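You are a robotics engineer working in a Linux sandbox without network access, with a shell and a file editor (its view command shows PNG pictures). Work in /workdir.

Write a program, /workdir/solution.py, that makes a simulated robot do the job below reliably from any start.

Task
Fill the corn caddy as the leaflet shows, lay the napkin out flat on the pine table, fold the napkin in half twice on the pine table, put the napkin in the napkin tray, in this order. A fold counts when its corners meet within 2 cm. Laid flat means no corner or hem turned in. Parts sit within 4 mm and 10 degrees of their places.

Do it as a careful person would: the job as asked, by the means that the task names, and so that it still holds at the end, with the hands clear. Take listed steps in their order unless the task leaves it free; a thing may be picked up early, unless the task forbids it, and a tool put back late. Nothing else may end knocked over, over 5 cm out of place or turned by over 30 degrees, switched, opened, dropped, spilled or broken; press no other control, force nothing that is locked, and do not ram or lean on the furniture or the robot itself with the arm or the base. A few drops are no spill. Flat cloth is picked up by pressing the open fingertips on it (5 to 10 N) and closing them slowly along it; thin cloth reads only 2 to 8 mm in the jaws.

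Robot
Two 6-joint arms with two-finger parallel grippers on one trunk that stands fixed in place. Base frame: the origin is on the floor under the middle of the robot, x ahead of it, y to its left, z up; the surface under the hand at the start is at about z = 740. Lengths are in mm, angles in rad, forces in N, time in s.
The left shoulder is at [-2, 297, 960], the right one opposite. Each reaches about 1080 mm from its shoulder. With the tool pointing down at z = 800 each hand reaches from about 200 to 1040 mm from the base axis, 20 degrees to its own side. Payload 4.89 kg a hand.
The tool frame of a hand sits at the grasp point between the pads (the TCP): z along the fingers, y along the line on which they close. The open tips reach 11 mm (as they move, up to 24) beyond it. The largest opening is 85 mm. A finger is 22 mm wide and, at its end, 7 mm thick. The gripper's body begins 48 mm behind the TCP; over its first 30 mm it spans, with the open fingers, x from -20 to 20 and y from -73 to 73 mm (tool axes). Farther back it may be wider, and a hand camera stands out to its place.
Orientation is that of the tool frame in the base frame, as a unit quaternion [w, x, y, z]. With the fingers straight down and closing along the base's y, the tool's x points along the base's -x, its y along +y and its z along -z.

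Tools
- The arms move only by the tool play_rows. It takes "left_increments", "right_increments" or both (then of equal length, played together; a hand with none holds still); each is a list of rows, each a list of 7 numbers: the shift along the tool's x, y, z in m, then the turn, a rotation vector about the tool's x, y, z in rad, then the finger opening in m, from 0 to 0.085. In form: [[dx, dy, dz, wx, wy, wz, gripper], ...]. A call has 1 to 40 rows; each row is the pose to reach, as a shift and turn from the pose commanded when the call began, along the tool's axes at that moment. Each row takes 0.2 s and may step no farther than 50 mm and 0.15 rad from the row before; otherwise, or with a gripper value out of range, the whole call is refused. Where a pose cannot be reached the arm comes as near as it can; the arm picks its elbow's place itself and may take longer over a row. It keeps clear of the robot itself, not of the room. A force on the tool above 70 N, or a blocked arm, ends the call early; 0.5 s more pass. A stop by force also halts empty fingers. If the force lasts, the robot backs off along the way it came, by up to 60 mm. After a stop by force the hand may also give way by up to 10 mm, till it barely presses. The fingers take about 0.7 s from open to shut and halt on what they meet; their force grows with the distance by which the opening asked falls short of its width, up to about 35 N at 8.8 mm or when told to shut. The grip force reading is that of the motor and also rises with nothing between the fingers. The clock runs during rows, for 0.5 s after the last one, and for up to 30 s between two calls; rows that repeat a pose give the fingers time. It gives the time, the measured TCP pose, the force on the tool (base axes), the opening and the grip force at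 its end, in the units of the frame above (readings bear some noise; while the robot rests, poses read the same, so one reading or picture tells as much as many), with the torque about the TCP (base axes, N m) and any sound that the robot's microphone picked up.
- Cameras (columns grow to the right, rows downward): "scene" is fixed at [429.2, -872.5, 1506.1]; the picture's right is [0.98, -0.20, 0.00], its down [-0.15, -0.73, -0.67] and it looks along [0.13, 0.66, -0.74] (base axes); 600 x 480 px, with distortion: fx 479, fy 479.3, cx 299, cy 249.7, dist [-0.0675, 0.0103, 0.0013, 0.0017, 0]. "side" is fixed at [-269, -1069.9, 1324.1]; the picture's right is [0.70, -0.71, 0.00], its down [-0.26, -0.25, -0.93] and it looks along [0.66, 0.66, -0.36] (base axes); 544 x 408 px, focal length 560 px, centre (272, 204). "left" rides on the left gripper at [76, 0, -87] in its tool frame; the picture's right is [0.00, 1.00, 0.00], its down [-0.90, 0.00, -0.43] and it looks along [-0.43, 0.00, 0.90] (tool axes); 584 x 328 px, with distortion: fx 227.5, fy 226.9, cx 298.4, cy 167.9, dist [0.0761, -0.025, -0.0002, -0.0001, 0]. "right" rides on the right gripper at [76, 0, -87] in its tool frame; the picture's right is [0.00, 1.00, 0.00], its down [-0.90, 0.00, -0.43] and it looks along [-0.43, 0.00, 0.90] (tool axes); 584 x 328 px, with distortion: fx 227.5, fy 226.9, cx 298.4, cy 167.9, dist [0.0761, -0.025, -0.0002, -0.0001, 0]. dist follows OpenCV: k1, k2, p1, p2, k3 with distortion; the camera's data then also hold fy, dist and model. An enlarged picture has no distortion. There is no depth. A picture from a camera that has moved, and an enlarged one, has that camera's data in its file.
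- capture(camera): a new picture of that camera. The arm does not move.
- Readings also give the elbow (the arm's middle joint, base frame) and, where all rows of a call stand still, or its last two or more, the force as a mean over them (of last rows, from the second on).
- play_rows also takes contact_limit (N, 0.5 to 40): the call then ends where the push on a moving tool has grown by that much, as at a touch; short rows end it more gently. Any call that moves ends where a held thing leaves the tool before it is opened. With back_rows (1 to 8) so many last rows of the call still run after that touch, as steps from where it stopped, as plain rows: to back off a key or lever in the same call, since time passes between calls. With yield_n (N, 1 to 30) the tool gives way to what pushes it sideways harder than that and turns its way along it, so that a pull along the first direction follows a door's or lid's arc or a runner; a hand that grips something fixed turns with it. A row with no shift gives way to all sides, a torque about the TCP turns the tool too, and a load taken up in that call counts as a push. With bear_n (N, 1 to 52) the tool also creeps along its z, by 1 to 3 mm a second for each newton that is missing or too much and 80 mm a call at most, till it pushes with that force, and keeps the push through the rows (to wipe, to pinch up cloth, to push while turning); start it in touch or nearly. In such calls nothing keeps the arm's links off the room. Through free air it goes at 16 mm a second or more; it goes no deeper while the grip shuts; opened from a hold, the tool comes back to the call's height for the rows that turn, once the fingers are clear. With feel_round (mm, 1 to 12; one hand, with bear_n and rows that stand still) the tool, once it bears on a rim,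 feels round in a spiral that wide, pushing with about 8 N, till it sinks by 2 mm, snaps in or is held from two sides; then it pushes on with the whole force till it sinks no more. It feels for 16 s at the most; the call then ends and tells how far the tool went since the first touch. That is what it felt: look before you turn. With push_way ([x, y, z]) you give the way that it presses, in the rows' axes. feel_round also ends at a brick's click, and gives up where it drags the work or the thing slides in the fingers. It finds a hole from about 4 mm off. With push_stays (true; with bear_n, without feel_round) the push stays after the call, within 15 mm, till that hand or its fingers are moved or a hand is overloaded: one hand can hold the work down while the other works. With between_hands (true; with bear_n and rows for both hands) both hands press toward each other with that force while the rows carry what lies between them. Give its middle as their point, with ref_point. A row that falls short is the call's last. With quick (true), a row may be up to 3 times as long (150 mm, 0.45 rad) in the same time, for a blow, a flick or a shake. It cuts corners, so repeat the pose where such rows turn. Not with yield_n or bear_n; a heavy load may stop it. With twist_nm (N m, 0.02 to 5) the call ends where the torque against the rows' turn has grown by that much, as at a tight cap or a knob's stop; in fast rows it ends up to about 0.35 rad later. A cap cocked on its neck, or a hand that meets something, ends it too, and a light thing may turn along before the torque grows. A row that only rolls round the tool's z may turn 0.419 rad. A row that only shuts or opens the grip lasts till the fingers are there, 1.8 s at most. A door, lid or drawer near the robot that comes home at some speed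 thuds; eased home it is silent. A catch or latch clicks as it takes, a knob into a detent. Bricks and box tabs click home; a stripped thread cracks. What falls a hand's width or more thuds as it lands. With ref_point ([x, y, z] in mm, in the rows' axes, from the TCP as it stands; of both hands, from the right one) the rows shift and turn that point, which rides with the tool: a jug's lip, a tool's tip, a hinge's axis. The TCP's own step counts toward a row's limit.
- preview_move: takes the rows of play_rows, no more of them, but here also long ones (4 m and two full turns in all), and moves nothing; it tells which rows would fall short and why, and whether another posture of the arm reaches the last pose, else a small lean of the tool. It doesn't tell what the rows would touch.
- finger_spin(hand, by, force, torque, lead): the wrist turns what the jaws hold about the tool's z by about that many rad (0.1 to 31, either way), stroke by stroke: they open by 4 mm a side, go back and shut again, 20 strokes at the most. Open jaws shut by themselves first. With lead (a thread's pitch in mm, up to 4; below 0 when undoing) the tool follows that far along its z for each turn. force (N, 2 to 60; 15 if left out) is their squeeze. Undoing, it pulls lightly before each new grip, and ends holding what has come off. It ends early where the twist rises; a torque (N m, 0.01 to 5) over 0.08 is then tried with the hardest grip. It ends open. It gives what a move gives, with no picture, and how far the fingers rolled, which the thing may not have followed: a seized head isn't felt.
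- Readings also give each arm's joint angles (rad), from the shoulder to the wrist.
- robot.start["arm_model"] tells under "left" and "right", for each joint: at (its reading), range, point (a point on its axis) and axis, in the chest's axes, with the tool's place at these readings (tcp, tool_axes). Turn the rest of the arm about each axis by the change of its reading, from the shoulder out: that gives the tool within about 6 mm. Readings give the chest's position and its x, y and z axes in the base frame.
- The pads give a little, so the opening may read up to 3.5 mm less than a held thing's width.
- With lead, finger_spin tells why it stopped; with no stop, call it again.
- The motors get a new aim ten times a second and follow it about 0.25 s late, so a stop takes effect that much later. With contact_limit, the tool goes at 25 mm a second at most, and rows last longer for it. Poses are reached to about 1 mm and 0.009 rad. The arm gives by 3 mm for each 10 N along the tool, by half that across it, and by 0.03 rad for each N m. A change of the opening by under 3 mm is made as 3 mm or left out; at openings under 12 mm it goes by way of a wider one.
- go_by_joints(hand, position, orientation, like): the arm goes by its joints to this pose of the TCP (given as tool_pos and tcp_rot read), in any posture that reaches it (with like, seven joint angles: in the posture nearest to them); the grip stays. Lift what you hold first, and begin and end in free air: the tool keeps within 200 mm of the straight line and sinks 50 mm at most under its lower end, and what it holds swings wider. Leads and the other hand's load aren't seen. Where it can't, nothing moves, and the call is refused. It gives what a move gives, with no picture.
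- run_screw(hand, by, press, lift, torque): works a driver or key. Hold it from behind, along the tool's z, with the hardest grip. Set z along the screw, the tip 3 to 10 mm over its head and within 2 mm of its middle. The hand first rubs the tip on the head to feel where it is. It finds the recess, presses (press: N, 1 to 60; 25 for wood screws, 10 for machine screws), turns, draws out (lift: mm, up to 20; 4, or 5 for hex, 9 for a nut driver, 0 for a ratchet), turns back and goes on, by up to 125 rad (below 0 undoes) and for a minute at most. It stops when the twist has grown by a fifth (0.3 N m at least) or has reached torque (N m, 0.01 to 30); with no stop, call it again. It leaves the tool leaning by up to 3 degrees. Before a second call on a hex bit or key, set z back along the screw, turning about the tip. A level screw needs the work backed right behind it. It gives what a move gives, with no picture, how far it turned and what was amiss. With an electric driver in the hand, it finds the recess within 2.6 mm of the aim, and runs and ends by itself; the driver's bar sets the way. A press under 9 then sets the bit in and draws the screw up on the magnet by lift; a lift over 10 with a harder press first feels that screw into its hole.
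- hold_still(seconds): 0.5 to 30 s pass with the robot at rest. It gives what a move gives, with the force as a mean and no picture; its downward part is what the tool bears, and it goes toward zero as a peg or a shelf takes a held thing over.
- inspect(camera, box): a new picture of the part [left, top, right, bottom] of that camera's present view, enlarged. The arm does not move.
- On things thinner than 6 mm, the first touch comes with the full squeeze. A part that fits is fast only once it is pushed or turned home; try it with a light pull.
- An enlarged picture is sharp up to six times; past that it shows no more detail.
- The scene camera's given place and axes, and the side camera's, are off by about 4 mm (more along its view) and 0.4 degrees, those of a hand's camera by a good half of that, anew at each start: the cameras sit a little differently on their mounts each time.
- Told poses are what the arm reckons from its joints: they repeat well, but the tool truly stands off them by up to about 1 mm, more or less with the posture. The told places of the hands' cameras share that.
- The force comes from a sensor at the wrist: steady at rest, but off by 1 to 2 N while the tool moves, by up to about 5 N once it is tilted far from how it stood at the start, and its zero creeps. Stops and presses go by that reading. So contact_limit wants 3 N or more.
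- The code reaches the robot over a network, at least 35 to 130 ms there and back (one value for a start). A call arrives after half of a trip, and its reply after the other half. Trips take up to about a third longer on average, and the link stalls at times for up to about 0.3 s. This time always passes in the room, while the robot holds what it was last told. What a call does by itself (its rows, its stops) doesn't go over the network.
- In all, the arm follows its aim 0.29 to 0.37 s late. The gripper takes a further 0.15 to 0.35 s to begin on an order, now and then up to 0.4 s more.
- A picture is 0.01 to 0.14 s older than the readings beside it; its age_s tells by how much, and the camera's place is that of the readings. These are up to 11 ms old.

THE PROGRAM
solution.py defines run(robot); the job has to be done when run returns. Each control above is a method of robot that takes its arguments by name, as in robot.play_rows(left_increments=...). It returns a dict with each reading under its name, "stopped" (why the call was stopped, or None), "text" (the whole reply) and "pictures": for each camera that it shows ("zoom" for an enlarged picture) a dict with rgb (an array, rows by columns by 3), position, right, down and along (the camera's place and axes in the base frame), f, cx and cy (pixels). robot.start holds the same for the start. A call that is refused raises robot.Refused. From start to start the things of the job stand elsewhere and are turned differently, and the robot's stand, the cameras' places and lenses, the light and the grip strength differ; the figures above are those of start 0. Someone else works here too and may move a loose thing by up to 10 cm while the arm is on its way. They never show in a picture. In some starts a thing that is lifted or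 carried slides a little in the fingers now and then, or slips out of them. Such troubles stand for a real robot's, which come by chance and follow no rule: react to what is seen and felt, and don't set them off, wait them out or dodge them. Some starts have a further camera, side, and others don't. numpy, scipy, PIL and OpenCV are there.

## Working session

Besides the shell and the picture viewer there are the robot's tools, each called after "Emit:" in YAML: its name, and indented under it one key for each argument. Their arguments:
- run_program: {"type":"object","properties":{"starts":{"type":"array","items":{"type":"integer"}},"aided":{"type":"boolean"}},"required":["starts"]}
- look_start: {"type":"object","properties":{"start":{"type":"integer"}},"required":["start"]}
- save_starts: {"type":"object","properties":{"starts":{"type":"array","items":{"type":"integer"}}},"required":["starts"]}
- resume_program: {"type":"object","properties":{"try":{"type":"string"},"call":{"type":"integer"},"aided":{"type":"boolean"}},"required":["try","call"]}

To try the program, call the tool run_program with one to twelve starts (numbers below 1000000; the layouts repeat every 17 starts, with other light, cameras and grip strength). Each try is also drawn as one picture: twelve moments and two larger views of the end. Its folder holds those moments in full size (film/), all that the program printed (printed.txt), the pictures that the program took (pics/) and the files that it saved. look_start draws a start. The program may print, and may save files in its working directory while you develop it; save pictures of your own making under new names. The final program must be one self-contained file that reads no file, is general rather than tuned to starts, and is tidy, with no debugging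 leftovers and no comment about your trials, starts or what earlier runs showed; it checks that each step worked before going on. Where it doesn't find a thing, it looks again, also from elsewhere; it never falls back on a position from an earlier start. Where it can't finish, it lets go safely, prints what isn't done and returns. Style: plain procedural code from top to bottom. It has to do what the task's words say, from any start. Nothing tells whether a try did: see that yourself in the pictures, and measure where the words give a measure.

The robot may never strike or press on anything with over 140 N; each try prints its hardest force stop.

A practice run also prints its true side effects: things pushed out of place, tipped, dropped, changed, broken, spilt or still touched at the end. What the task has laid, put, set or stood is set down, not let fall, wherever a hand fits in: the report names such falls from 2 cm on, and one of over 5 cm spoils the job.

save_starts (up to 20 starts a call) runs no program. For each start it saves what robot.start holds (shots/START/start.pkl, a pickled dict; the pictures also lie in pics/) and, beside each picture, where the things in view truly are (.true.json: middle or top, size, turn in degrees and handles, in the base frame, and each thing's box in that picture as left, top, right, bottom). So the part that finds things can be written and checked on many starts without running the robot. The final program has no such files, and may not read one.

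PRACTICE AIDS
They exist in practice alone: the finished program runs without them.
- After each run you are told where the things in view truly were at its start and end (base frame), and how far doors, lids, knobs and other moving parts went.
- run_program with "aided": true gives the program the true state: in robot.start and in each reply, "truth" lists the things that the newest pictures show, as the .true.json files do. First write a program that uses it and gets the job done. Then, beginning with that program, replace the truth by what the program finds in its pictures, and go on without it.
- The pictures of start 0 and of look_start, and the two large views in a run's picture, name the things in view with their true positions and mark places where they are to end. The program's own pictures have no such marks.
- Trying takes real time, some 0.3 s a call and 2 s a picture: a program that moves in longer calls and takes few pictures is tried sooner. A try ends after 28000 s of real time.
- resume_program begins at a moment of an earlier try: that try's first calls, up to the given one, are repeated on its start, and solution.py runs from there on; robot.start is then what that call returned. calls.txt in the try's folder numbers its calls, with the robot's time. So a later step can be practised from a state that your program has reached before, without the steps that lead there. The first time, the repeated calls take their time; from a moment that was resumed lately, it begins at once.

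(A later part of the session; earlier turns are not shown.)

View /workdir/v/m.png

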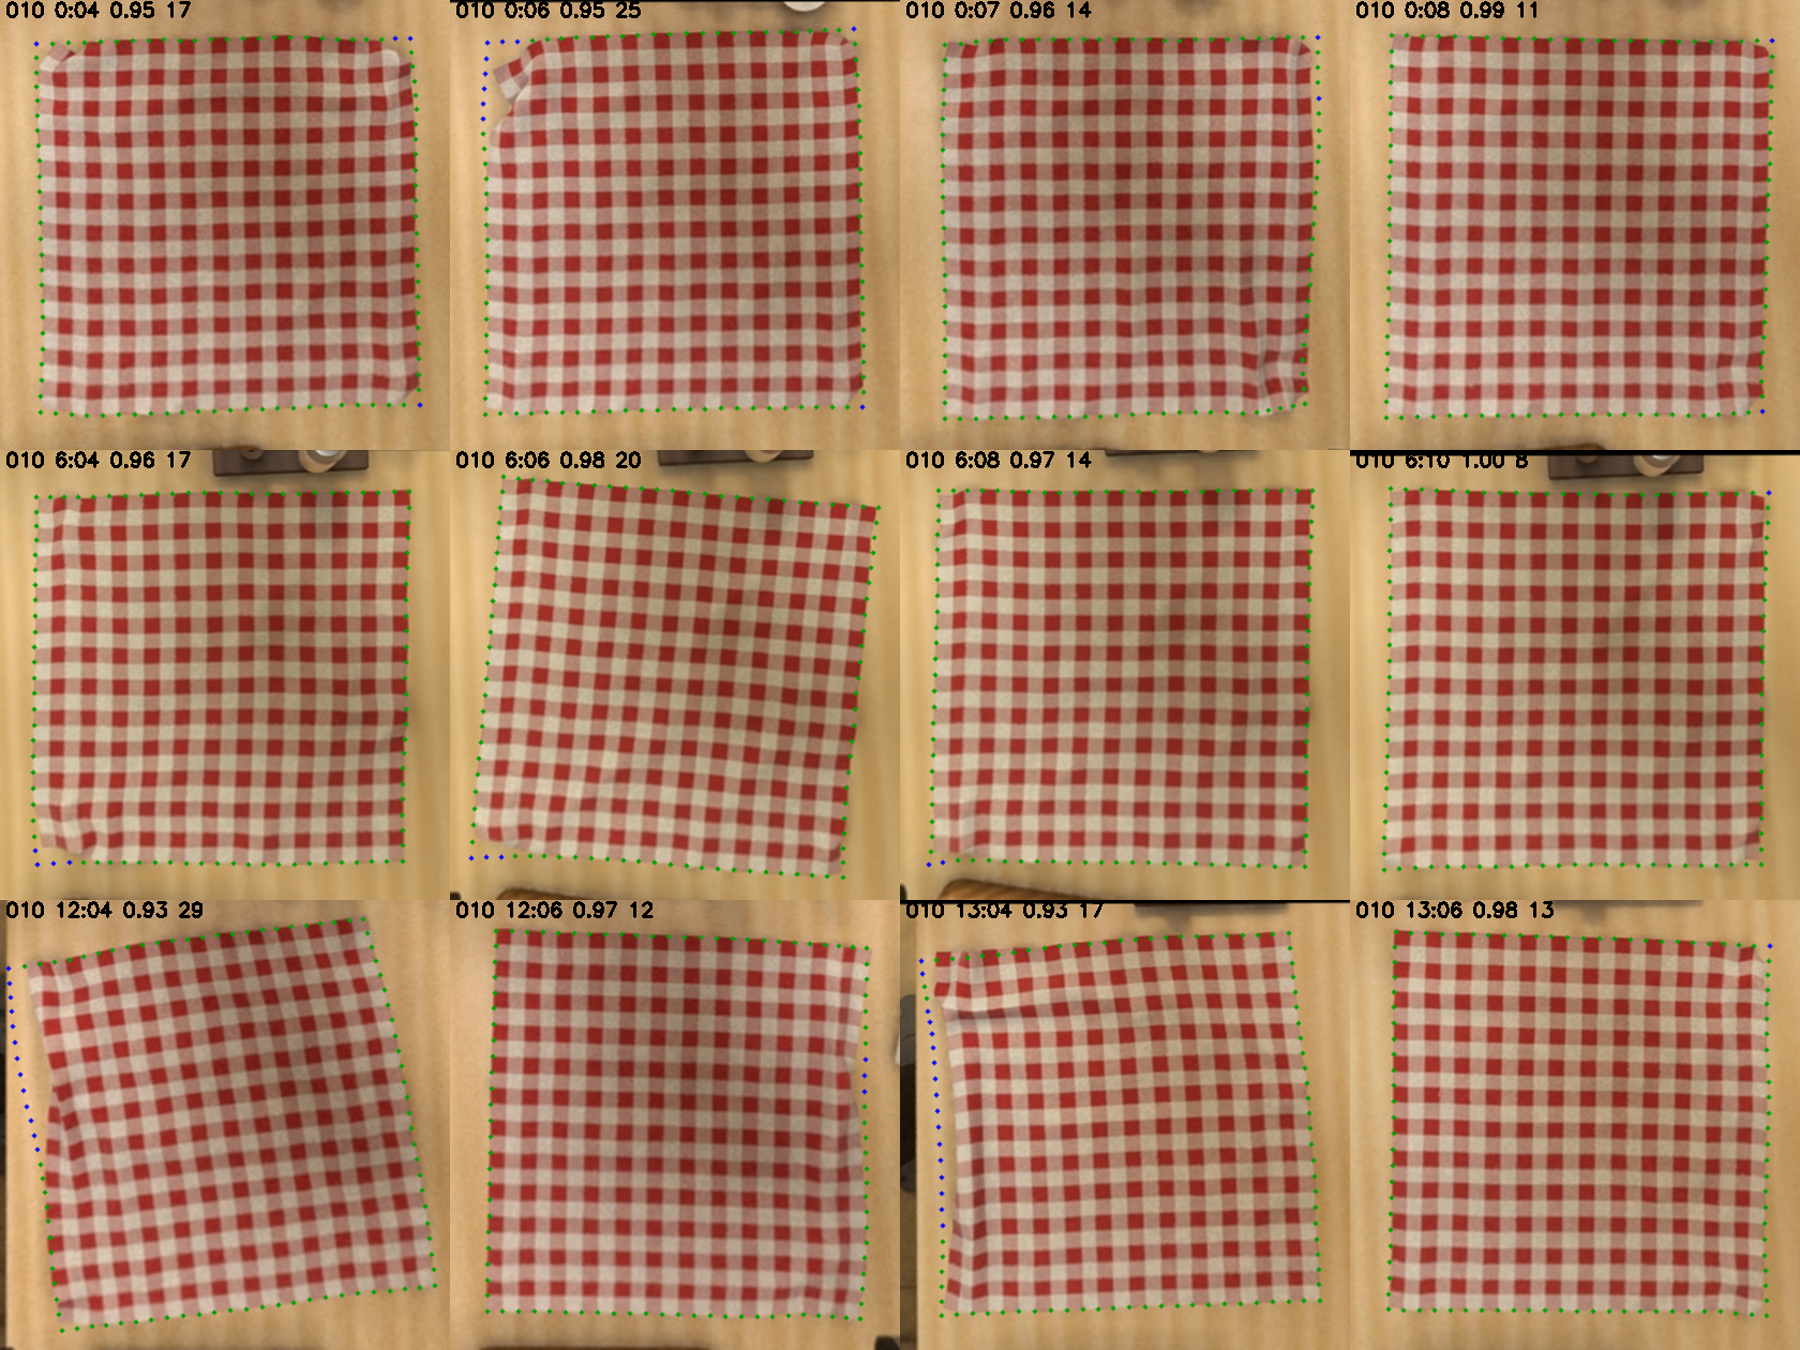

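```bash
cd /workdir; ls; ls dev runs | head -100
```

```text
dev
pics
runs
shots
solution.py
start0
v
dev:
base0.py
cam.py
cloth.py
e1.py
e2.py
e3.py
e4.py
e5.py
e6.py
e7.py
flatview.py
kin.py
last.sh
logs.sh
maps.py
mont.py
prim.py
t.py
t2.py

runs:
002_start0
003_start0
004_start0
004_start1
004_start2
004_start3
006_start0
006_start1
006_start2
006_start3
006_start4
006_start5
006_start6
006_start7
006_start8
006_start9
007_start4
008_start0
008_start10
008_start11
008_start12
008_start13
008_start14
008_start16
008_start2
008_start3
008_start6
008_start7
008_start8
009_start0
009_start10
009_start11
009_start12
009_start13
009_start14
009_start16
009_start2
009_start3
009_start6
009_start7
009_start8
010_start0
010_start10
010_start11
010_start12
010_start13
010_start14
010_start16
010_start2
010_start3
010_start6
010_start7
010_start8
```

```bash
cd /workdir; cat dev/base0.py dev/cam.py dev/prim.py
```

```text
import numpy as np, cv2, time
from scipy.spatial.transform import Rotation as Rot
S={}
def call(name,**k):
    r=getattr(S['robot'],name)(**k)
    if 'left_tool_pos' in r: S['r']=r
    if 'truth' in r: S['truth']=r['truth']
    if r.get('stopped'): print('  stopped:',name,r['stopped'])
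    return r
def init(robot):
    S['robot']=robot; S['r']=robot.start; S['truth']=robot.start.get('truth')
    S['grip']={h:min(85,robot.start[h+'_width']) for h in ('left','right')}
    for h in S['grip']:
        if S['grip'][h]<15: S['grip'][h]=0
def pose(h):
    r=S['r']; w,x,y,z=r[h+'_tcp_rot']
    return np.array(r[h+'_tool_pos'],float),Rot.from_quat([x,y,z,w]).as_matrix()
def down(yaw=0,tilt=0,side=0):
    return Rot.from_euler('z',yaw,degrees=True).as_matrix()@np.diag([-1.,1,-1])@Rot.from_euler('y',-tilt,degrees=True).as_matrix()@Rot.from_euler('x',side,degrees=True).as_matrix()
def move(step=40,turn=0.13,nmin=1,**k):
    goals={h:k.pop(h) for h in ('left','right') if h in k}
    plan={};n=nmin
    for h,g in goals.items():
        p0,R0=pose(h); p=p0 if g[0] is None else np.array(g[0],float); R=R0 if len(g)<2 or g[1] is None else g[1]
        w=Rot.from_matrix(R0.T@R).as_rotvec(); g0=S['grip'][h]; g1=g[2] if len(g)>2 else g0
        plan[h]=(R0.T@(p-p0)/1000,w,g0,g1); S['grip'][h]=g1
        n=max(n,int(np.ceil(np.linalg.norm(p-p0)/step)),int(np.ceil(np.linalg.norm(w)/turn)))
    n=min(n,40)
    for h,(d,w,g0,g1) in plan.items():
        k[h+'_increments']=[[*map(float,d*i/n),*map(float,w*i/n),float(g0+(g1-g0)*i/n)/1000] for i in range(1,n+1)]
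    return call('play_rows',**k)
def truth(name):
    return [t for t in S['truth'] if t['name']==name]
def snap(c): return call('capture',camera=c)['pictures'][c]
def zoom(c,box): return call('inspect',camera=c,box=[int(b) for b in box])['pictures']['zoom']
def st(h,tag=''):
    r=S['r']; print(tag,'t',r['clock'],h,r[h+'_tool_pos'],'F',r[h+'_force'],'w',r[h+'_width'],'gf',r[h+'_gripper_force'])
def glide(segs,step=48,turn=0.14,**k):
    """segs: list of dicts hand->(p,R,g), optional 'n'."""
    hands=sorted({h for s in segs for h in s if h!='n'})
    cur={h:(*pose(h),S['grip'][h]) for h in hands}; track=[]
    for s in segs:
        n=s.get('n',1); nxt=dict(cur)
        for h in hands:
            if h in s:
                g=list(s[h])+[None]*3
                nxt[h]=tuple(c if v is None else np.array(v,float) for c,v in zip(cur[h],g))
            n=max(n,int(np.ceil(np.linalg.norm(nxt[h][0]-cur[h][0])/step)),int(np.ceil(Rot.from_matrix(cur[h][1].T@nxt[h][1]).magnitude()/turn)))
        for i in range(1,n+1):
            f=i/n
            track.append({h:(cur[h][0]+(nxt[h][0]-cur[h][0])*f,cur[h][1]@Rot.from_rotvec(Rot.from_matrix(cur[h][1].T@nxt[h][1]).as_rotvec()*f).as_matrix(),cur[h][2]+(nxt[h][2]-cur[h][2])*f) for h in hands})
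        cur=nxt
    for a in range(0,len(track),40):
        kk=dict(k)
        for h in hands:
            p0,R0=pose(h)
            kk[h+'_increments']=[[*map(float,R0.T@(t[h][0]-p0)/1000),*map(float,Rot.from_matrix(R0.T@t[h][1]).as_rotvec()),float(t[h][2])/1000] for t in track[a:a+40]]
            S['grip'][h]=float(track[a:a+40][-1][h][2])
        r=call('play_rows',**kk)
        if r['stopped']: break
    return r
def fast(segs,step=100,turn=0.3,**k): return glide(segs,step,turn,quick=True,**k)
STARTS={(600,0):0,(555,78):1,(560,-1):2,(560,20):3,(554,83):4,(547,122):5,(558,54):6,(553,91):7,(556,72):8,(640,119):9,(560,8):10,(560,4):11,(561,15):12,(560,-8):13,(643,106):14,(557,60):15,(620,-22):16}
def startno(robot):
    p=robot.start['left_tool_pos']
    return STARTS[min(STARTS,key=lambda k:np.hypot(k[0]-p[0],k[1]-p[1]))]
import json
LOG=[]
def log(*a):
    open('log.txt','a').write('%.1f '%S['r']['clock']+' '.join(map(str,a))+'\n')
def corners(): return np.array(truth('napkin')[0]['own_corners'])
def shot(c,tag=''):
    p=snap(c); n=truth('napkin')
    if n: log('PIC',c,tag,json.dumps(n[0]['own_corners']),n[0]['lies_open'],json.dumps([S['r'][h+'_tool_pos'] for h in ('left','right')]),[S['r'][h+'_width'] for h in ('left','right')])
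    return p
_call=call
def call(name,**k):
    r=getattr(S['robot'],name)(**k)
    if 'left_tool_pos' in r: S['r']=r
    if 'truth' in r: S['truth']=r['truth']
    if r.get('stopped'): log('stopped',name,r['stopped'][:90])
    return r
TABLE = 740.0
def lens(pic):
    K = np.array([[pic['f'], 0, pic['cx']], [0, pic.get('fy', pic['f']), pic['cy']], [0, 0, 1.0]])
    return K, np.array(pic.get('dist', [0.0] * 5), float), np.array([pic['right'], pic['down'], pic['along']], float)
def project(pic, pts):
    K, d, A = lens(pic)
    c = (np.asarray(pts, float) - pic['position']) @ A.T
    z = np.maximum(c[..., 2], 1e-3)
    x, y = c[..., 0] / z, c[..., 1] / z
    r2 = np.minimum(x * x + y * y, 3.0)
    k = 1 + d[0] * r2 + d[1] * r2 * r2
    u = x * k + 2 * d[2] * x * y + d[3] * (r2 + 2 * x * x)
    v = y * k + d[2] * (r2 + 2 * y * y) + 2 * d[3] * x * y
    return np.stack([K[0, 0] * u + K[0, 2], K[1, 1] * v + K[1, 2]], -1)
def rays(pic, px):
    K, d, A = lens(pic)
    n = cv2.undistortPoints(np.asarray(px, float).reshape(-1, 1, 2), K, d).reshape(-1, 2)
    v = np.c_[n, np.ones(len(n))] @ A
    return v / np.linalg.norm(v, axis=1, keepdims=True)
def on_plane(pic, px, z):
    v = rays(pic, px)
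    return pic['position'] + v * ((z - pic['position'][2]) / v[:, 2])[:, None]
def logs(pic, blur=0.8):
    return np.log(cv2.GaussianBlur(pic['rgb'].astype(np.float32), (0, 0), blur) + 4)
def cloth_mask(pic):
    L = logs(pic)
    bg, rg = L[..., 2] - L[..., 1], L[..., 0] - L[..., 1]
    lit = L[..., 0] > np.percentile(L[..., 0], 70) - 1.0
    bg0, rg0 = np.median(bg[lit]), np.median(rg[lit])
    pale = (bg - bg0 > 0.17) & (L[..., 0] > np.median(L[..., 0][lit]) - 1.3)
    red = (rg - rg0 > 0.55) & (bg - bg0 > 0.05)
    m = cv2.morphologyEx((pale | red).astype(np.uint8), cv2.MORPH_OPEN, np.ones((3, 3)))
    n, lab = cv2.connectedComponents(m)
    k, rl, st, cen = cv2.connectedComponentsWithStats(red.astype(np.uint8))
    votes = np.bincount(lab[cen[1:, 1].astype(int), cen[1:, 0].astype(int)], minlength=n); votes[0] = 0
    from scipy import ndimage
    return ndimage.binary_fill_holes(lab == votes.argmax()) & (votes.max() > 3)
def unit(v): v=np.asarray(v,float); return v/np.linalg.norm(v)
def ang(v): return np.degrees(np.arctan2(v[1],v[0]))
def vec(a): return np.array([np.cos(np.radians(a)),np.sin(np.radians(a))])
def pair(c,a,s,z,g=None,n=1,lean=0):
    """both hands on a line through c; a = heading of the line's normal; left hand at +90 deg from it"""
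    u=vec(a+90)
    return {'left':([*(c+u*s/2),z],down(a-90,lean),g),'right':([*(c-u*s/2),z],down(a+90,lean),g),'n':n}
def info(tag):
    r=S['r']; log(tag,[r[h+'_tool_pos'] for h in ('left','right')],[r[h+'_width'] for h in ('left','right')],[r[h+'_force'] for h in ('left','right')])
def pinch2(p,q,w=30,lean=0):
    if p[1]<q[1]: p,q=q,p
    a=ang(p-q)-90; c=(p+q)/2; s=np.linalg.norm(p-q)
    fast([pair(c,a,s+40,900,w,lean=lean),pair(c,a,s,800,w,lean=lean),pair(c,a,s,769,w,2,lean=lean)])
    glide([{'left':(None,),'right':(None,)},{'left':(None,None,0),'right':(None,None,0),'n':5}],bear_n=7); info('pinch')
    return c,a,s
def look(X,Y,tag):
    fast([{'left':([X+20,Y,1030],down(0,-10),85),'right':([X-60,Y-380,950],down(0),85)}])
    return shot('left',tag)
```

```bash
cd /workdir; cat dev/cloth.py dev/e7.py
```

```text
from scipy import ndimage
SIDE = 350.0
CHECK = SIDE / 24
def top_map(pic, centre, half=300, z=742.0):
    g = np.arange(-half, half, dtype=float)
    X, Y = np.meshgrid(centre[0] + g, centre[1] + g)
    px = project(pic, np.dstack([X, Y, np.full_like(X, z)])).astype(np.float32)
    h, w = pic['rgb'].shape[:2]
    seen = (px[..., 0] > 0) & (px[..., 0] < w - 1) & (px[..., 1] > 0) & (px[..., 1] < h - 1)
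    return cv2.remap(pic['rgb'], px[..., 0], px[..., 1], cv2.INTER_LINEAR), seen, np.array(centre[:2], float) - half
def disc(r): return cv2.getStructuringElement(cv2.MORPH_ELLIPSE, (2 * r + 1, 2 * r + 1))
def smooth(img, sigma): return cv2.GaussianBlur(np.float32(img), (0, 0), sigma)
def local_mean(img, where, sigma):
    if not where.any(): return np.zeros_like(img)
    return (smooth(img * where, sigma) + 1e-3 * img[where].mean()) / (smooth(where, sigma) + 1e-3)
def grow(mask, r): return cv2.distanceTransform(np.uint8(~(mask > 0)), cv2.DIST_L2, 5) <= r
def cloth_map(rgb, seen):
    L = np.log(smooth(rgb, 1.2) + 4)
    bg, rg = L[..., 2] - L[..., 1], L[..., 0] - L[..., 1]
    lit = seen & (L[..., 0] > np.percentile(L[..., 0][seen], 70) - 0.6)
    wood = lit & (bg < np.percentile(bg[lit], 45))
    M = bg + 1.3 * rg
    M -= np.median(M[wood])
    red = seen & (M > 0.6) & (cv2.morphologyEx(M, cv2.MORPH_TOPHAT, np.ones((25, 25))) > 0.5)
    peaks = red & (M == cv2.dilate(M, disc(7)))
    n, lab = cv2.connectedComponents(np.uint8(grow(red, 17)))
    votes = np.bincount(lab[peaks], minlength=2); votes[0] = 0
    if votes.max() < 8: return None
    red &= lab == votes.argmax()
    level = np.median(M[peaks & red])
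    bright = L[..., 0] > local_mean(L[..., 0], red, 15) - 0.5
    sure = seen & grow(red, 24) & bright & (M > 0.24 * level)
    sure = cv2.morphologyEx(np.uint8(sure), cv2.MORPH_OPEN, disc(2)) > 0
    inner = ndimage.binary_fill_holes(~grow(~grow(sure, 10), 11))
    bare = seen & ~grow(sure, 14) & (np.abs(M) < 0.2) & bright
    hi, lo = local_mean(bg, sure & ~red, 14), local_mean(bg, bare, 14)
    pale = seen & grow(sure, 17) & bright & (bg > (hi + lo) / 2) & (bg > lo + 0.06)
    m = ndimage.binary_fill_holes(pale | inner | (sure & (M > 0.4 * level)))
    m = cv2.morphologyEx(np.uint8(m), cv2.MORPH_OPEN, disc(3))
    n, lab, st, _ = cv2.connectedComponentsWithStats(m)
    if n < 2: return None
    m = np.uint8(lab == 1 + st[1:, 4].argmax())
    inside = ~grow(m == 0, 2)
    g = np.exp(-rg)
    g = smooth((g - local_mean(g, inside, 15)) * inside, 3.5)
    gx, gy = np.gradient(g)[::-1]
    h = (np.gradient(gx, axis=1) - np.gradient(gy, axis=0) + 2j * np.gradient(gx, axis=0)) * ~grow(m == 0, 7)
    return {'mask': m, 'red': (M > 0.62 * level) & (m > 0), 'weave': h * h / (np.abs(h) + 1e-9), 'size': np.abs(h),
            'outline': ring_of(m)}
def sample(img, pts):
    p = np.round(pts).astype(int)
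    return img[np.clip(p[..., 1], 0, img.shape[0] - 1), np.clip(p[..., 0], 0, img.shape[1] - 1)]
def patch(p, u, us, ns):
    n = np.array([-u[1], u[0]])
    return p + np.asarray(us, float)[:, None, None] * u + np.asarray(ns, float)[None, :, None] * n

def ring_of(mask):
    """The outline at even steps of 2 mm, with the inside on its left."""
    P = max(cv2.findContours(mask, cv2.RETR_EXTERNAL, cv2.CHAIN_APPROX_NONE)[0], key=len)[:, 0].astype(float)
    if cv2.contourArea(P.astype(np.float32), True) < 0: P = P[::-1]
    P = ndimage.gaussian_filter1d(np.vstack([P, P[:1]]), 1.0, axis=0, mode='wrap')
    along = np.r_[0, np.cumsum(np.linalg.norm(np.diff(P, axis=0), axis=1))]
    at = np.arange(0, along[-1], 2.0)
    return np.c_[np.interp(at, along, P[:, 0]), np.interp(at, along, P[:, 1])]
def left_of(u): return np.stack([-u[..., 1], u[..., 0]], -1)
def hems(c):
    """Stretches of the outline that run with the weave: (score, first index, last index, share with the weave)."""
    P = c['outline']; n = len(P)
    t = np.roll(P, -6, 0) - np.roll(P, 6, 0)
    t /= np.linalg.norm(t, axis=1, keepdims=True) + 1e-9
    band = P[:, None] + np.arange(8, 24, 3)[None, :, None] * left_of(t)[:, None]
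    w = ndimage.gaussian_filter1d(sample(c['weave'], band).sum(1), 6, mode='wrap')
    skew = np.abs(np.angle(w * np.exp(-4j * np.arctan2(t[:, 1], t[:, 0]), dtype=complex))) / 4
    good = np.clip((np.radians(17) - skew) / np.radians(8), -1, 1)
    V = cv2.approxPolyDP(P.astype(np.float32)[:, None], 3, True)[:, 0]
    ends = sorted({int(np.argmin(np.linalg.norm(P - v, axis=1))) for v in V})
    out = []
    for i in ends:
        for j in ends:
            d = np.linalg.norm(P[j] - P[i]); idx = np.arange(i, j + (j < i) * n + 1) % n
            if d < 120 or 2 * len(idx) > min(1.13 * d, SIDE + 25): continue
            u = (P[j] - P[i]) / d
            if (t[idx[6:-6]] @ u).min() < 0.72: continue
            fit = good[idx[5:-5]].mean()
            out.append((2 * len(idx) * fit, i, j, fit))
    return sorted(out, reverse=True)
def tips(c):
    P = c['outline']
    k = disc(35).astype(np.float32)
    sharp = 1 - sample(cv2.filter2D(c['mask'].astype(np.float32), -1, k / k.sum()), P)
    peak = (sharp == ndimage.maximum_filter1d(sharp, 27, mode='wrap')) & (sharp > 0.55)
    return P[peak], sharp[peak]
def red_grid(c):
    """The red squares that hang together as one grid: their column and row, and their middles."""
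    core = cv2.erode(np.uint8(c['red']), np.ones((3, 3)))
    n, lab, st, cen = cv2.connectedComponentsWithStats(core, connectivity=4)
    cen = cen[1:][(st[1:, 4] > 12) & (st[1:, 4] < 400)]
    if len(cen) < 9: return np.zeros((0, 2), int), cen[:0]
    u = vec(np.degrees(np.angle(c['weave'].sum())) / 4) * 2 * CHECK
    first = int(np.argmin(np.linalg.norm(cen - cen.mean(0), axis=1)))
    found, todo, used = {(0, 0): cen[first]}, [((0, 0), np.array([u, left_of(u)]))], {first}
    for key, steps in todo:
        for axis, sign in ((0, 1), (0, -1), (1, 1), (1, -1)):
            nxt = (key[0] + sign * (axis == 0), key[1] + sign * (axis == 1))
            d = np.linalg.norm(cen - found[key] - sign * steps[axis], axis=1); k = int(d.argmin())
            if nxt in found or k in used or d[k] > 9: continue
            new = steps.copy(); new[axis] = (steps[axis] + sign * (cen[k] - found[key])) / 2
            found[nxt] = cen[k]; used.add(k); todo.append((nxt, new))
    keys = np.array(list(found))
    return keys - keys.min(0), np.array(list(found.values()))
def on_cloth(at, seen, where):
    """Where the points of the cloth `where` lie, from the squares round them (cloth places `at`, seen at `seen`)."""
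    out = []
    for q in np.reshape(where, (-1, 2)):
        d = at - q; r = np.linalg.norm(d, axis=1)
        w = np.exp(-(r - r.min()) / 22)[:, None]
        out.append(np.linalg.lstsq(np.c_[np.ones(len(d)), d] * w, seen * w, rcond=None)[0][0])
    return np.array(out)
def flat_sheet(c):
    """For a napkin that shows all its rows of squares: how much is missing round its edge, and its midlines."""
    keys, seen = red_grid(c)
    if len(keys) < 130 or (keys.max(0) != 11).any(): return None
    depth = cv2.distanceTransform(c['mask'], cv2.DIST_L2, 5)
    outside = cv2.distanceTransform(1 - c['mask'], cv2.DIST_L2, 5)
    shift = [0.5 if np.median(sample(depth, seen[keys[:, k] == 0])) < np.median(sample(depth, seen[keys[:, k] == 11])) else 1.5 for k in (0, 1)]
    at = (2 * keys + shift) * CHECK
    whole = ((at > CHECK) & (at < SIDE - CHECK)).all(1)
    s = np.linspace(0, SIDE, 25)
    edge = np.vstack([np.c_[s, 0 * s], np.c_[0 * s + SIDE, s], np.c_[s[::-1], 0 * s + SIDE], np.c_[0 * s, s[::-1]]])
    rim = on_cloth(at[whole], seen[whole], edge)
    half, near, far = SIDE / 2, 14, SIDE - 14
    mids = on_cloth(at[whole], seen[whole], [(near, half), (far, half), (half, near), (half, far)])
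    return {'missing': sample(outside, rim), 'rim': rim, 'midlines': mids.reshape(2, 2, 2)}

def box_of(c):
    """The corners of the four straight sides that fit the outline."""
    P = c['outline']
    box = cv2.boxPoints(cv2.minAreaRect(P.astype(np.float32))).astype(float)
    lines = []
    for a, b in zip(box, np.roll(box, -1, 0)):
        u = unit(b - a); t, off = (P - a) @ u, np.abs((P - a) @ left_of(u))
        side = P[(t > 15) & (t < np.linalg.norm(b - a) - 15) & (off < 35)]
        fit = cv2.fitLine(np.float32(side if len(side) > 8 else [a, b]), cv2.DIST_HUBER, 0, 0.01, 0.01).ravel()
        lines.append((left_of(fit[:2]), left_of(fit[:2]) @ fit[2:]))
    return np.array([np.linalg.lstsq(np.array([lines[k - 1][0], lines[k][0]]), [lines[k - 1][1], lines[k][1]], rcond=None)[0] for k in range(4)])
def room_for_both(p, q):
    wl = p + 100 * unit(np.array([60, 290]) - p); wr = q + 100 * unit(np.array([60, -290]) - q)
    return min(np.linalg.norm(a - b) for a in (p, wl) for b in (q, wr)) > 128
BASE={'left':np.array([60.,420]),'right':np.array([60.,-420])}
H=('left','right')
def info(tag):
    r=S['r']; log(tag,[np.round(r[h+'_tool_pos'],0).astype(int).tolist() for h in H],[r[h+'_width'] for h in H])
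def wrap(a): return (a+180)%360-180
def held(): return [S['r'][h+'_width']>0.5 for h in H]
def view(at,tag):
    fast([{'left':([S['X']-30,S['Y']+300,1000],down(-70),85),'right':([at[0],at[1]-52,1153],down(90),85)},{'right':(None,),'n':1}])
    pic=zoom('right',[105,0,490,216])
    n=truth('napkin')
    rgb,seen,o=top_map(pic,at); c=cloth_map(rgb,seen); c['o']=o; c['rgb']=rgb
    S['k']+=1
    np.savez_compressed('map%02d.npz'%S['k'],rgb=rgb,seen=seen,o=o,true=np.array(n[0]['own_corners']) if n else 0,open=n[0]['lies_open'] if n else 0)
    fs=c['flat']=flat_sheet(c) if c['mask'].sum()>.8*SIDE**2 else None
    if n: log('VIEW',S['k'],tag,np.array(n[0]['own_corners']).astype(int).tolist(),n[0]['lies_open'],'miss',fs and '/'.join(str(round(m.max())) for m in fs['missing'].reshape(4,-1)))
    return c
def hold_near(c, p, u, w):
    cand = (p + np.dstack(np.meshgrid(np.arange(-50, 51, 1.5), np.arange(-50, 51, 1.5)))).reshape(-1, 2)
    feet = patch(np.zeros(2), u, [-8, 0, 8], [-w/2-5, -w/2, 0, w/2, w/2+5]).reshape(-1, 2)
    cover = sample(c['mask'], cand[:, None] + feet).mean(1)
    return cand[np.argmax(cover * 120 - np.linalg.norm(cand - p, axis=1))]
def hands_for(p,q):
    out=[]
    for l,r in ((p,q),(q,p)):
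        a=wrap(ang(l-r)-90)
        far=max(np.linalg.norm(l-BASE['left']),np.linalg.norm(r-BASE['right']))
        if -93<=a<=112 and far<885 and room_for_both(l,r): out.append((abs(a)+far/10,l,r))
    return min(out,key=lambda e:e[0])[1:] if out else None

def shut(hands,w,force=8):
    glide([{h:(None,) for h in hands},{**{h:(None,None,0) for h in hands},'n':int(w/4.5)}],bear_n=force)
def pinch_pair(l,r,w,tag,retry_dirs,z=769):
    a=wrap(ang(l-r)-90); c=(l+r)/2; s=np.linalg.norm(l-r)
    fast([pair(c,a,max(s,240),900,w),pair(c,a,s,830,w),pair(c,a,s,z,w,2)])
    if max(np.linalg.norm(pose(h)[0][:2]-p) for h,p in zip(H,(l,r)))>6:
        info('SHORT'); fast([pair(c,a,max(s,240),900,w)]); return None
    shut(H,w); info('pinch '+tag)
    for k in (1,2,3):
        miss=[i for i in (0,1) if not held()[i]]
        if not miss: break
        at={H[i]:(l,r)[i]+retry_dirs[i]*k for i in miss}; w2=w+6*k
        glide([{h:([*p,z+12],) for h,p in at.items()},{**{h:(None,None,w2) for h in at},'n':3},{**{h:([*p,z],) for h,p in at.items()},'n':2}])
        shut(list(at),w2,10); info('retry')
    l,r=[pose(h)[0][:2] for h in H]
    return (l+r)/2,wrap(ang(l-r)-90),np.linalg.norm(l-r)
def go(segs,**k):
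    r=glide(segs,**k)
    return not r['stopped'] and all(held())
def let_go():
    glide([{**{h:(None,None,50) for h in H},'n':3},{h:(pose(h)[0]+[0,0,100],) for h in H}])
def bail():
    info('LOST'); hs=[h for h,k in zip(H,held()) if k]
    if hs and pose(hs[0])[0][2]>850:
        h=hs[0]; o=H[1-H.index(h)]; sg=1 if h=='left' else -1
        X,Y=S['X'],S['Y']
        fast([{o:([X-30,Y-sg*330,1080],down(sg*70),85),h:([X-130,Y,1200],down(-sg*90))}])
        glide([{h:([X+200,Y,790],)},{h:([X+210,Y,770],)}])
    elif hs:
        glide([{h:([*pose(h)[0][:2],770],) for h in hs}])
    let_go()
def spread(l,r,w,inside,kind):
    E,Y=S['E'],S['Y']
    u=unit(l-r); n=np.array([u[1],-u[0]]); n=n*np.sign((inside-l)@n)
    got=pinch_pair(l,r,w,kind,(n*3-u*4,n*3+u*4))
    if got is None: return None
    c,a,s=got
    if not all(held()): bail(); return None
    way=1 if n@vec(a)>0 else -1
    P=lambda x:np.array([x,Y])
    if kind=='tips': top=1190; x0,x1=(E+340,E+20) if way>0 else (E+30,E+400)
    else: top=1125; x0,x1=(E+410,E+40) if way>0 else (E+40,E+410)
    mid=c+n*90; mid[0]=np.clip(mid[0],E+30,E+370)
    if not go([pair(c+n*20,a,s-4,830,n=2),pair(mid,a*.7,s-4,1060),pair(P(x0),0,max(s-6,150),top)],step=70,turn=.22,quick=True): bail(); return None
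    if kind=='tips':
        glide([pair(P(x0),0,345,top)],contact_limit=3); info('stretch')
        s=np.linalg.norm(pose('left')[0]-pose('right')[0])-8
        if not all(held()): bail(); return None
    s-=2; V=S['R']
    segs=[pair(P(x0),0,s,min(top,1150)-15,n=2),pair(P(x1+way*35),0,s,795)]
    if V==0: segs+=[pair(P(x1),0,s,768,n=2)]; x,z=x1,768
    if V==1: segs+=[pair(P(x1),0,s,786,n=2)]; x,z=x1,786
    if V==2: segs+=[pair(P(x1-way*8),0,s,790,n=2),pair(P(x1+way*8),0,s,770,n=3)]; x,z=x1+way*8,770
    if not go(segs): bail(); return None
    glide([pair(P(x),0,s,z,w+10,3),pair(P(x),0,s,z,w+10,1),pair(P(x),0,s,860,w+10,2)])
    return way
def pull(c,way):
    """drag by the free corners so that the held hem unrolls"""
    box=box_of(c)+c['o']; cen=box.mean(0)
    ends=box[np.argsort(-way*box[:,0])[:2]]; lr=hands_for(*[p+unit(cen-p)*28 for p in ends])
    if not lr: return
    l,r=lr; a=wrap(ang(l-r)-90); m=(l+r)/2; s=np.linalg.norm(l-r); d=np.array([way*50.,0])
    fast([pair(m,a,s,900,0),pair(m,a,s,830,0),pair(m,a,s,769,0,2)])
    glide([{h:(None,) for h in H},{**{h:(pose(h)[0]+[*(d+vec(a+90)*k*7),0],) for h,k in zip(H,(1,-1))},'n':5}],bear_n=5)
    fast([{h:(pose(h)[0]+[0,0,90],) for h in H}])
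def choose(c,way):
    o=c['o']; cen=np.array(ndimage.center_of_mass(c['mask']))[::-1]; P=c['outline']
    area=c['mask'].sum()/SIDE**2
    if area>0.33:
        best=None
        for sc,i,j,fit in hems(c):
            a,b=P[i],P[j]; u=unit(b-a); n=left_of(u); d=np.linalg.norm(b-a)
            if way is not None and n[0]*way>0.7: sc*=0.6
            if abs(u[1])<0.6: sc*=0.93
            if best is not None and sc<=best[0]: continue
            w=33 if d>270 else 44
            p,q=hold_near(c,a+12*u+(w/2+6)*n,u,w),hold_near(c,b-12*u+(w/2+6)*n,u,w)
            lr=hands_for(p+o,q+o)
            if lr: best=(sc,lr,d,fit,w)
        if best and best[0]>120:
            log('hem',round(best[0]),round(best[2]),round(best[3],2)); return *best[1],best[4],cen+o,'hem' if best[2]>315 and best[3]>.9 else 'tips'
    T,sh=tips(c); best=None; w=48
    for i in range(len(T)):
        for j in range(i):
            if np.linalg.norm(T[i]-T[j])<140: continue
            u=unit(T[i]-T[j]); n=np.array([-u[1],u[0]]); n*=np.sign((cen-T[i])@n)
            p,q=hold_near(c,T[i],u,w),hold_near(c,T[j],u,w)
            lr=hands_for(p+o,q+o)
            if not lr: continue
            bulge=-((c['outline']-T[i])@n).min()
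            sc=sh[i]+sh[j]-bulge/200+np.random.rand()*.05
            if best is None or sc>best[0]: best=(sc,lr,bulge)
    log('tips',len(T),best and (round(float(best[0]),2),round(best[2])))
    return *best[1],w,cen+o,'tips'
def gaps(tag,c=None):
    k=corners()[:,:2]; log('GAPS',tag,[round(float(np.linalg.norm(k[i]-k[j]))) for i,j in ((0,1),(2,3),(1,2),(3,0),(0,2),(1,3))])
    if c: b=box_of(c); log('box',np.linalg.norm(b-np.roll(b,1,0),axis=1).round().astype(int).tolist())
def fold(p,q,half,axis,tag):
    lr=hands_for(p,q)
    if not lr: log('no hands',p.round(),q.round()); return False
    u=unit(lr[0]-lr[1])*(0 if axis else 4)
    got=pinch_pair(*lr,36,tag,(-u,u))
    if got is None: return False
    m,a,s=got
    if not all(held()): bail(); return False
    mid=np.array([S['E']+215,S['Y']]); a2=0 if axis==1 else 90*np.sign(a); n=vec(a2)
    st=mid+n*(half/2+25); en=st-n*(half+20)
    if not go([pair(m,a,s,800),pair(m,a,s,765+half+10),pair(st,a2,s,765+half+15,n=2),pair(st,a2,s,765+half+15,n=2),pair(en+n*25,a2,s,785),pair(en,a2,s,770,n=2)]): bail(); return False
    info('laid')
    glide([pair(en,a2,s,770,26,3),pair(en,a2,s,770,26),pair(en,a2,s,860,26,2)])
    return True
def to_tray(c):
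    quad=box_of(c)+c['o']; cen=quad.mean(0)
    p,q=quad[np.argsort(quad[:,0])[:2]]; u=unit(q-p); n=np.array([u[1],-u[0]]); n*=np.sign(n[0])
    d=(np.linalg.norm(p-q)-140)/2; w,ins=[(44,26),(44,12)][S['T']]
    lr=hands_for(p+u*d+n*ins,q-u*d+n*ins)
    if not lr: log('no hands',p,q); return False
    got=pinch_pair(*lr,w,'tray',(n*4,n*4),771)
    if got is None: return False
    m,a,s=got
    if not all(held()): bail(); return False
    T=S['tray']; a2=wrap(T['yaw']+90); n2=vec(a2); t=np.array(T['top'][:2])
    st=t+n2*100; en=t-n2*75
    if not go([pair(m+n*20,a,s,820),pair(m+n*70,a,s,975),pair(st,a2,s,975),pair(st,a2,s,965,n=2)]): bail(); return False
    info('hang'); snap('scene')
    if not go([pair(st-n2*25,a2,s,925),pair(en+n2*25,a2,s,796),pair(en,a2,s,778,n=2)]): info('LOST')
    glide([pair(en,a2,s,778,24,3),pair(en,a2,s,778,24),pair(en,a2,s,880,24,2)])
    fast([{'right':([S['X'],S['Y']-200,1000],down(90),85),'left':([t[0],t[1]+52,1050],down(-90),85)},{'left':(None,),'n':1}])
    zoom('left',[105,0,490,216]); gaps('tray')
def run(robot):
    init(robot); no=startno(robot); t0=time.time(); S['k']=0
    i=[0,2,3,6,7,8,10,11,12,13,14,16].index(no)
    S['R']=i%3; S['T']=(i//3)%2; log('R',S['R'],'T',S['T'])
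    T=truth('pine table')[0]['top']; S['E']=T[0]-395
    b=truth('seasoning board')[0]
    fast([{'left':([S['E']+230,T[1]+480,1100],down(-90),85),'right':([S['E']+230,T[1]-180,1100],down(90),85)},{'right':(None,),'n':1}])
    snap('right'); snap('left')
    tr=[t for t in truth('napkin tray') if 'top' in t]; S['tray']=tr[0]
    y1=(tr[0]['top'][1]-110*(abs(np.cos(np.radians(tr[0]['yaw'])))+abs(np.sin(np.radians(tr[0]['yaw']))))-8)
    S['Y']=(b['centre'][1]+120+y1)/2; S['X']=S['E']+230
    at=np.array([S['X'],S['Y']]); way=None; pulled=True
    while True:
        c=view(at,'pass'); fs=c['flat']
        if (fs and fs['missing'].max()<=11) or time.time()-t0>1000: break
        if not pulled and c['mask'].sum()>.86*SIDE**2: log('pull'); pull(c,way); pulled=True; continue
        way=spread(*choose(c,way)); pulled=way is None
    if fs and fs['missing'].max()<=25:
        line=max(fs['midlines'],key=lambda m:abs(m[0,0]-m[1,0]))+c['o']
        ok=fold(*line,175,0,'f1'); c=view(at,'fold1'); gaps('f1',c)
        if ok:
            b=box_of(c)+c['o']; mids=(b+np.roll(b,1,0))/2
            k=int(np.linalg.norm(mids[0]-mids[2])>np.linalg.norm(mids[1]-mids[3])); m=(mids[k]+mids[k+2])/2; u=unit(mids[k]-mids[k+2])
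            ok=fold(m+71*u,m-71*u,175,1,'f2'); c=view(at,'fold2'); gaps('f2',c)
            if ok: to_tray(c)
    log('real',round(time.time()-t0))
```

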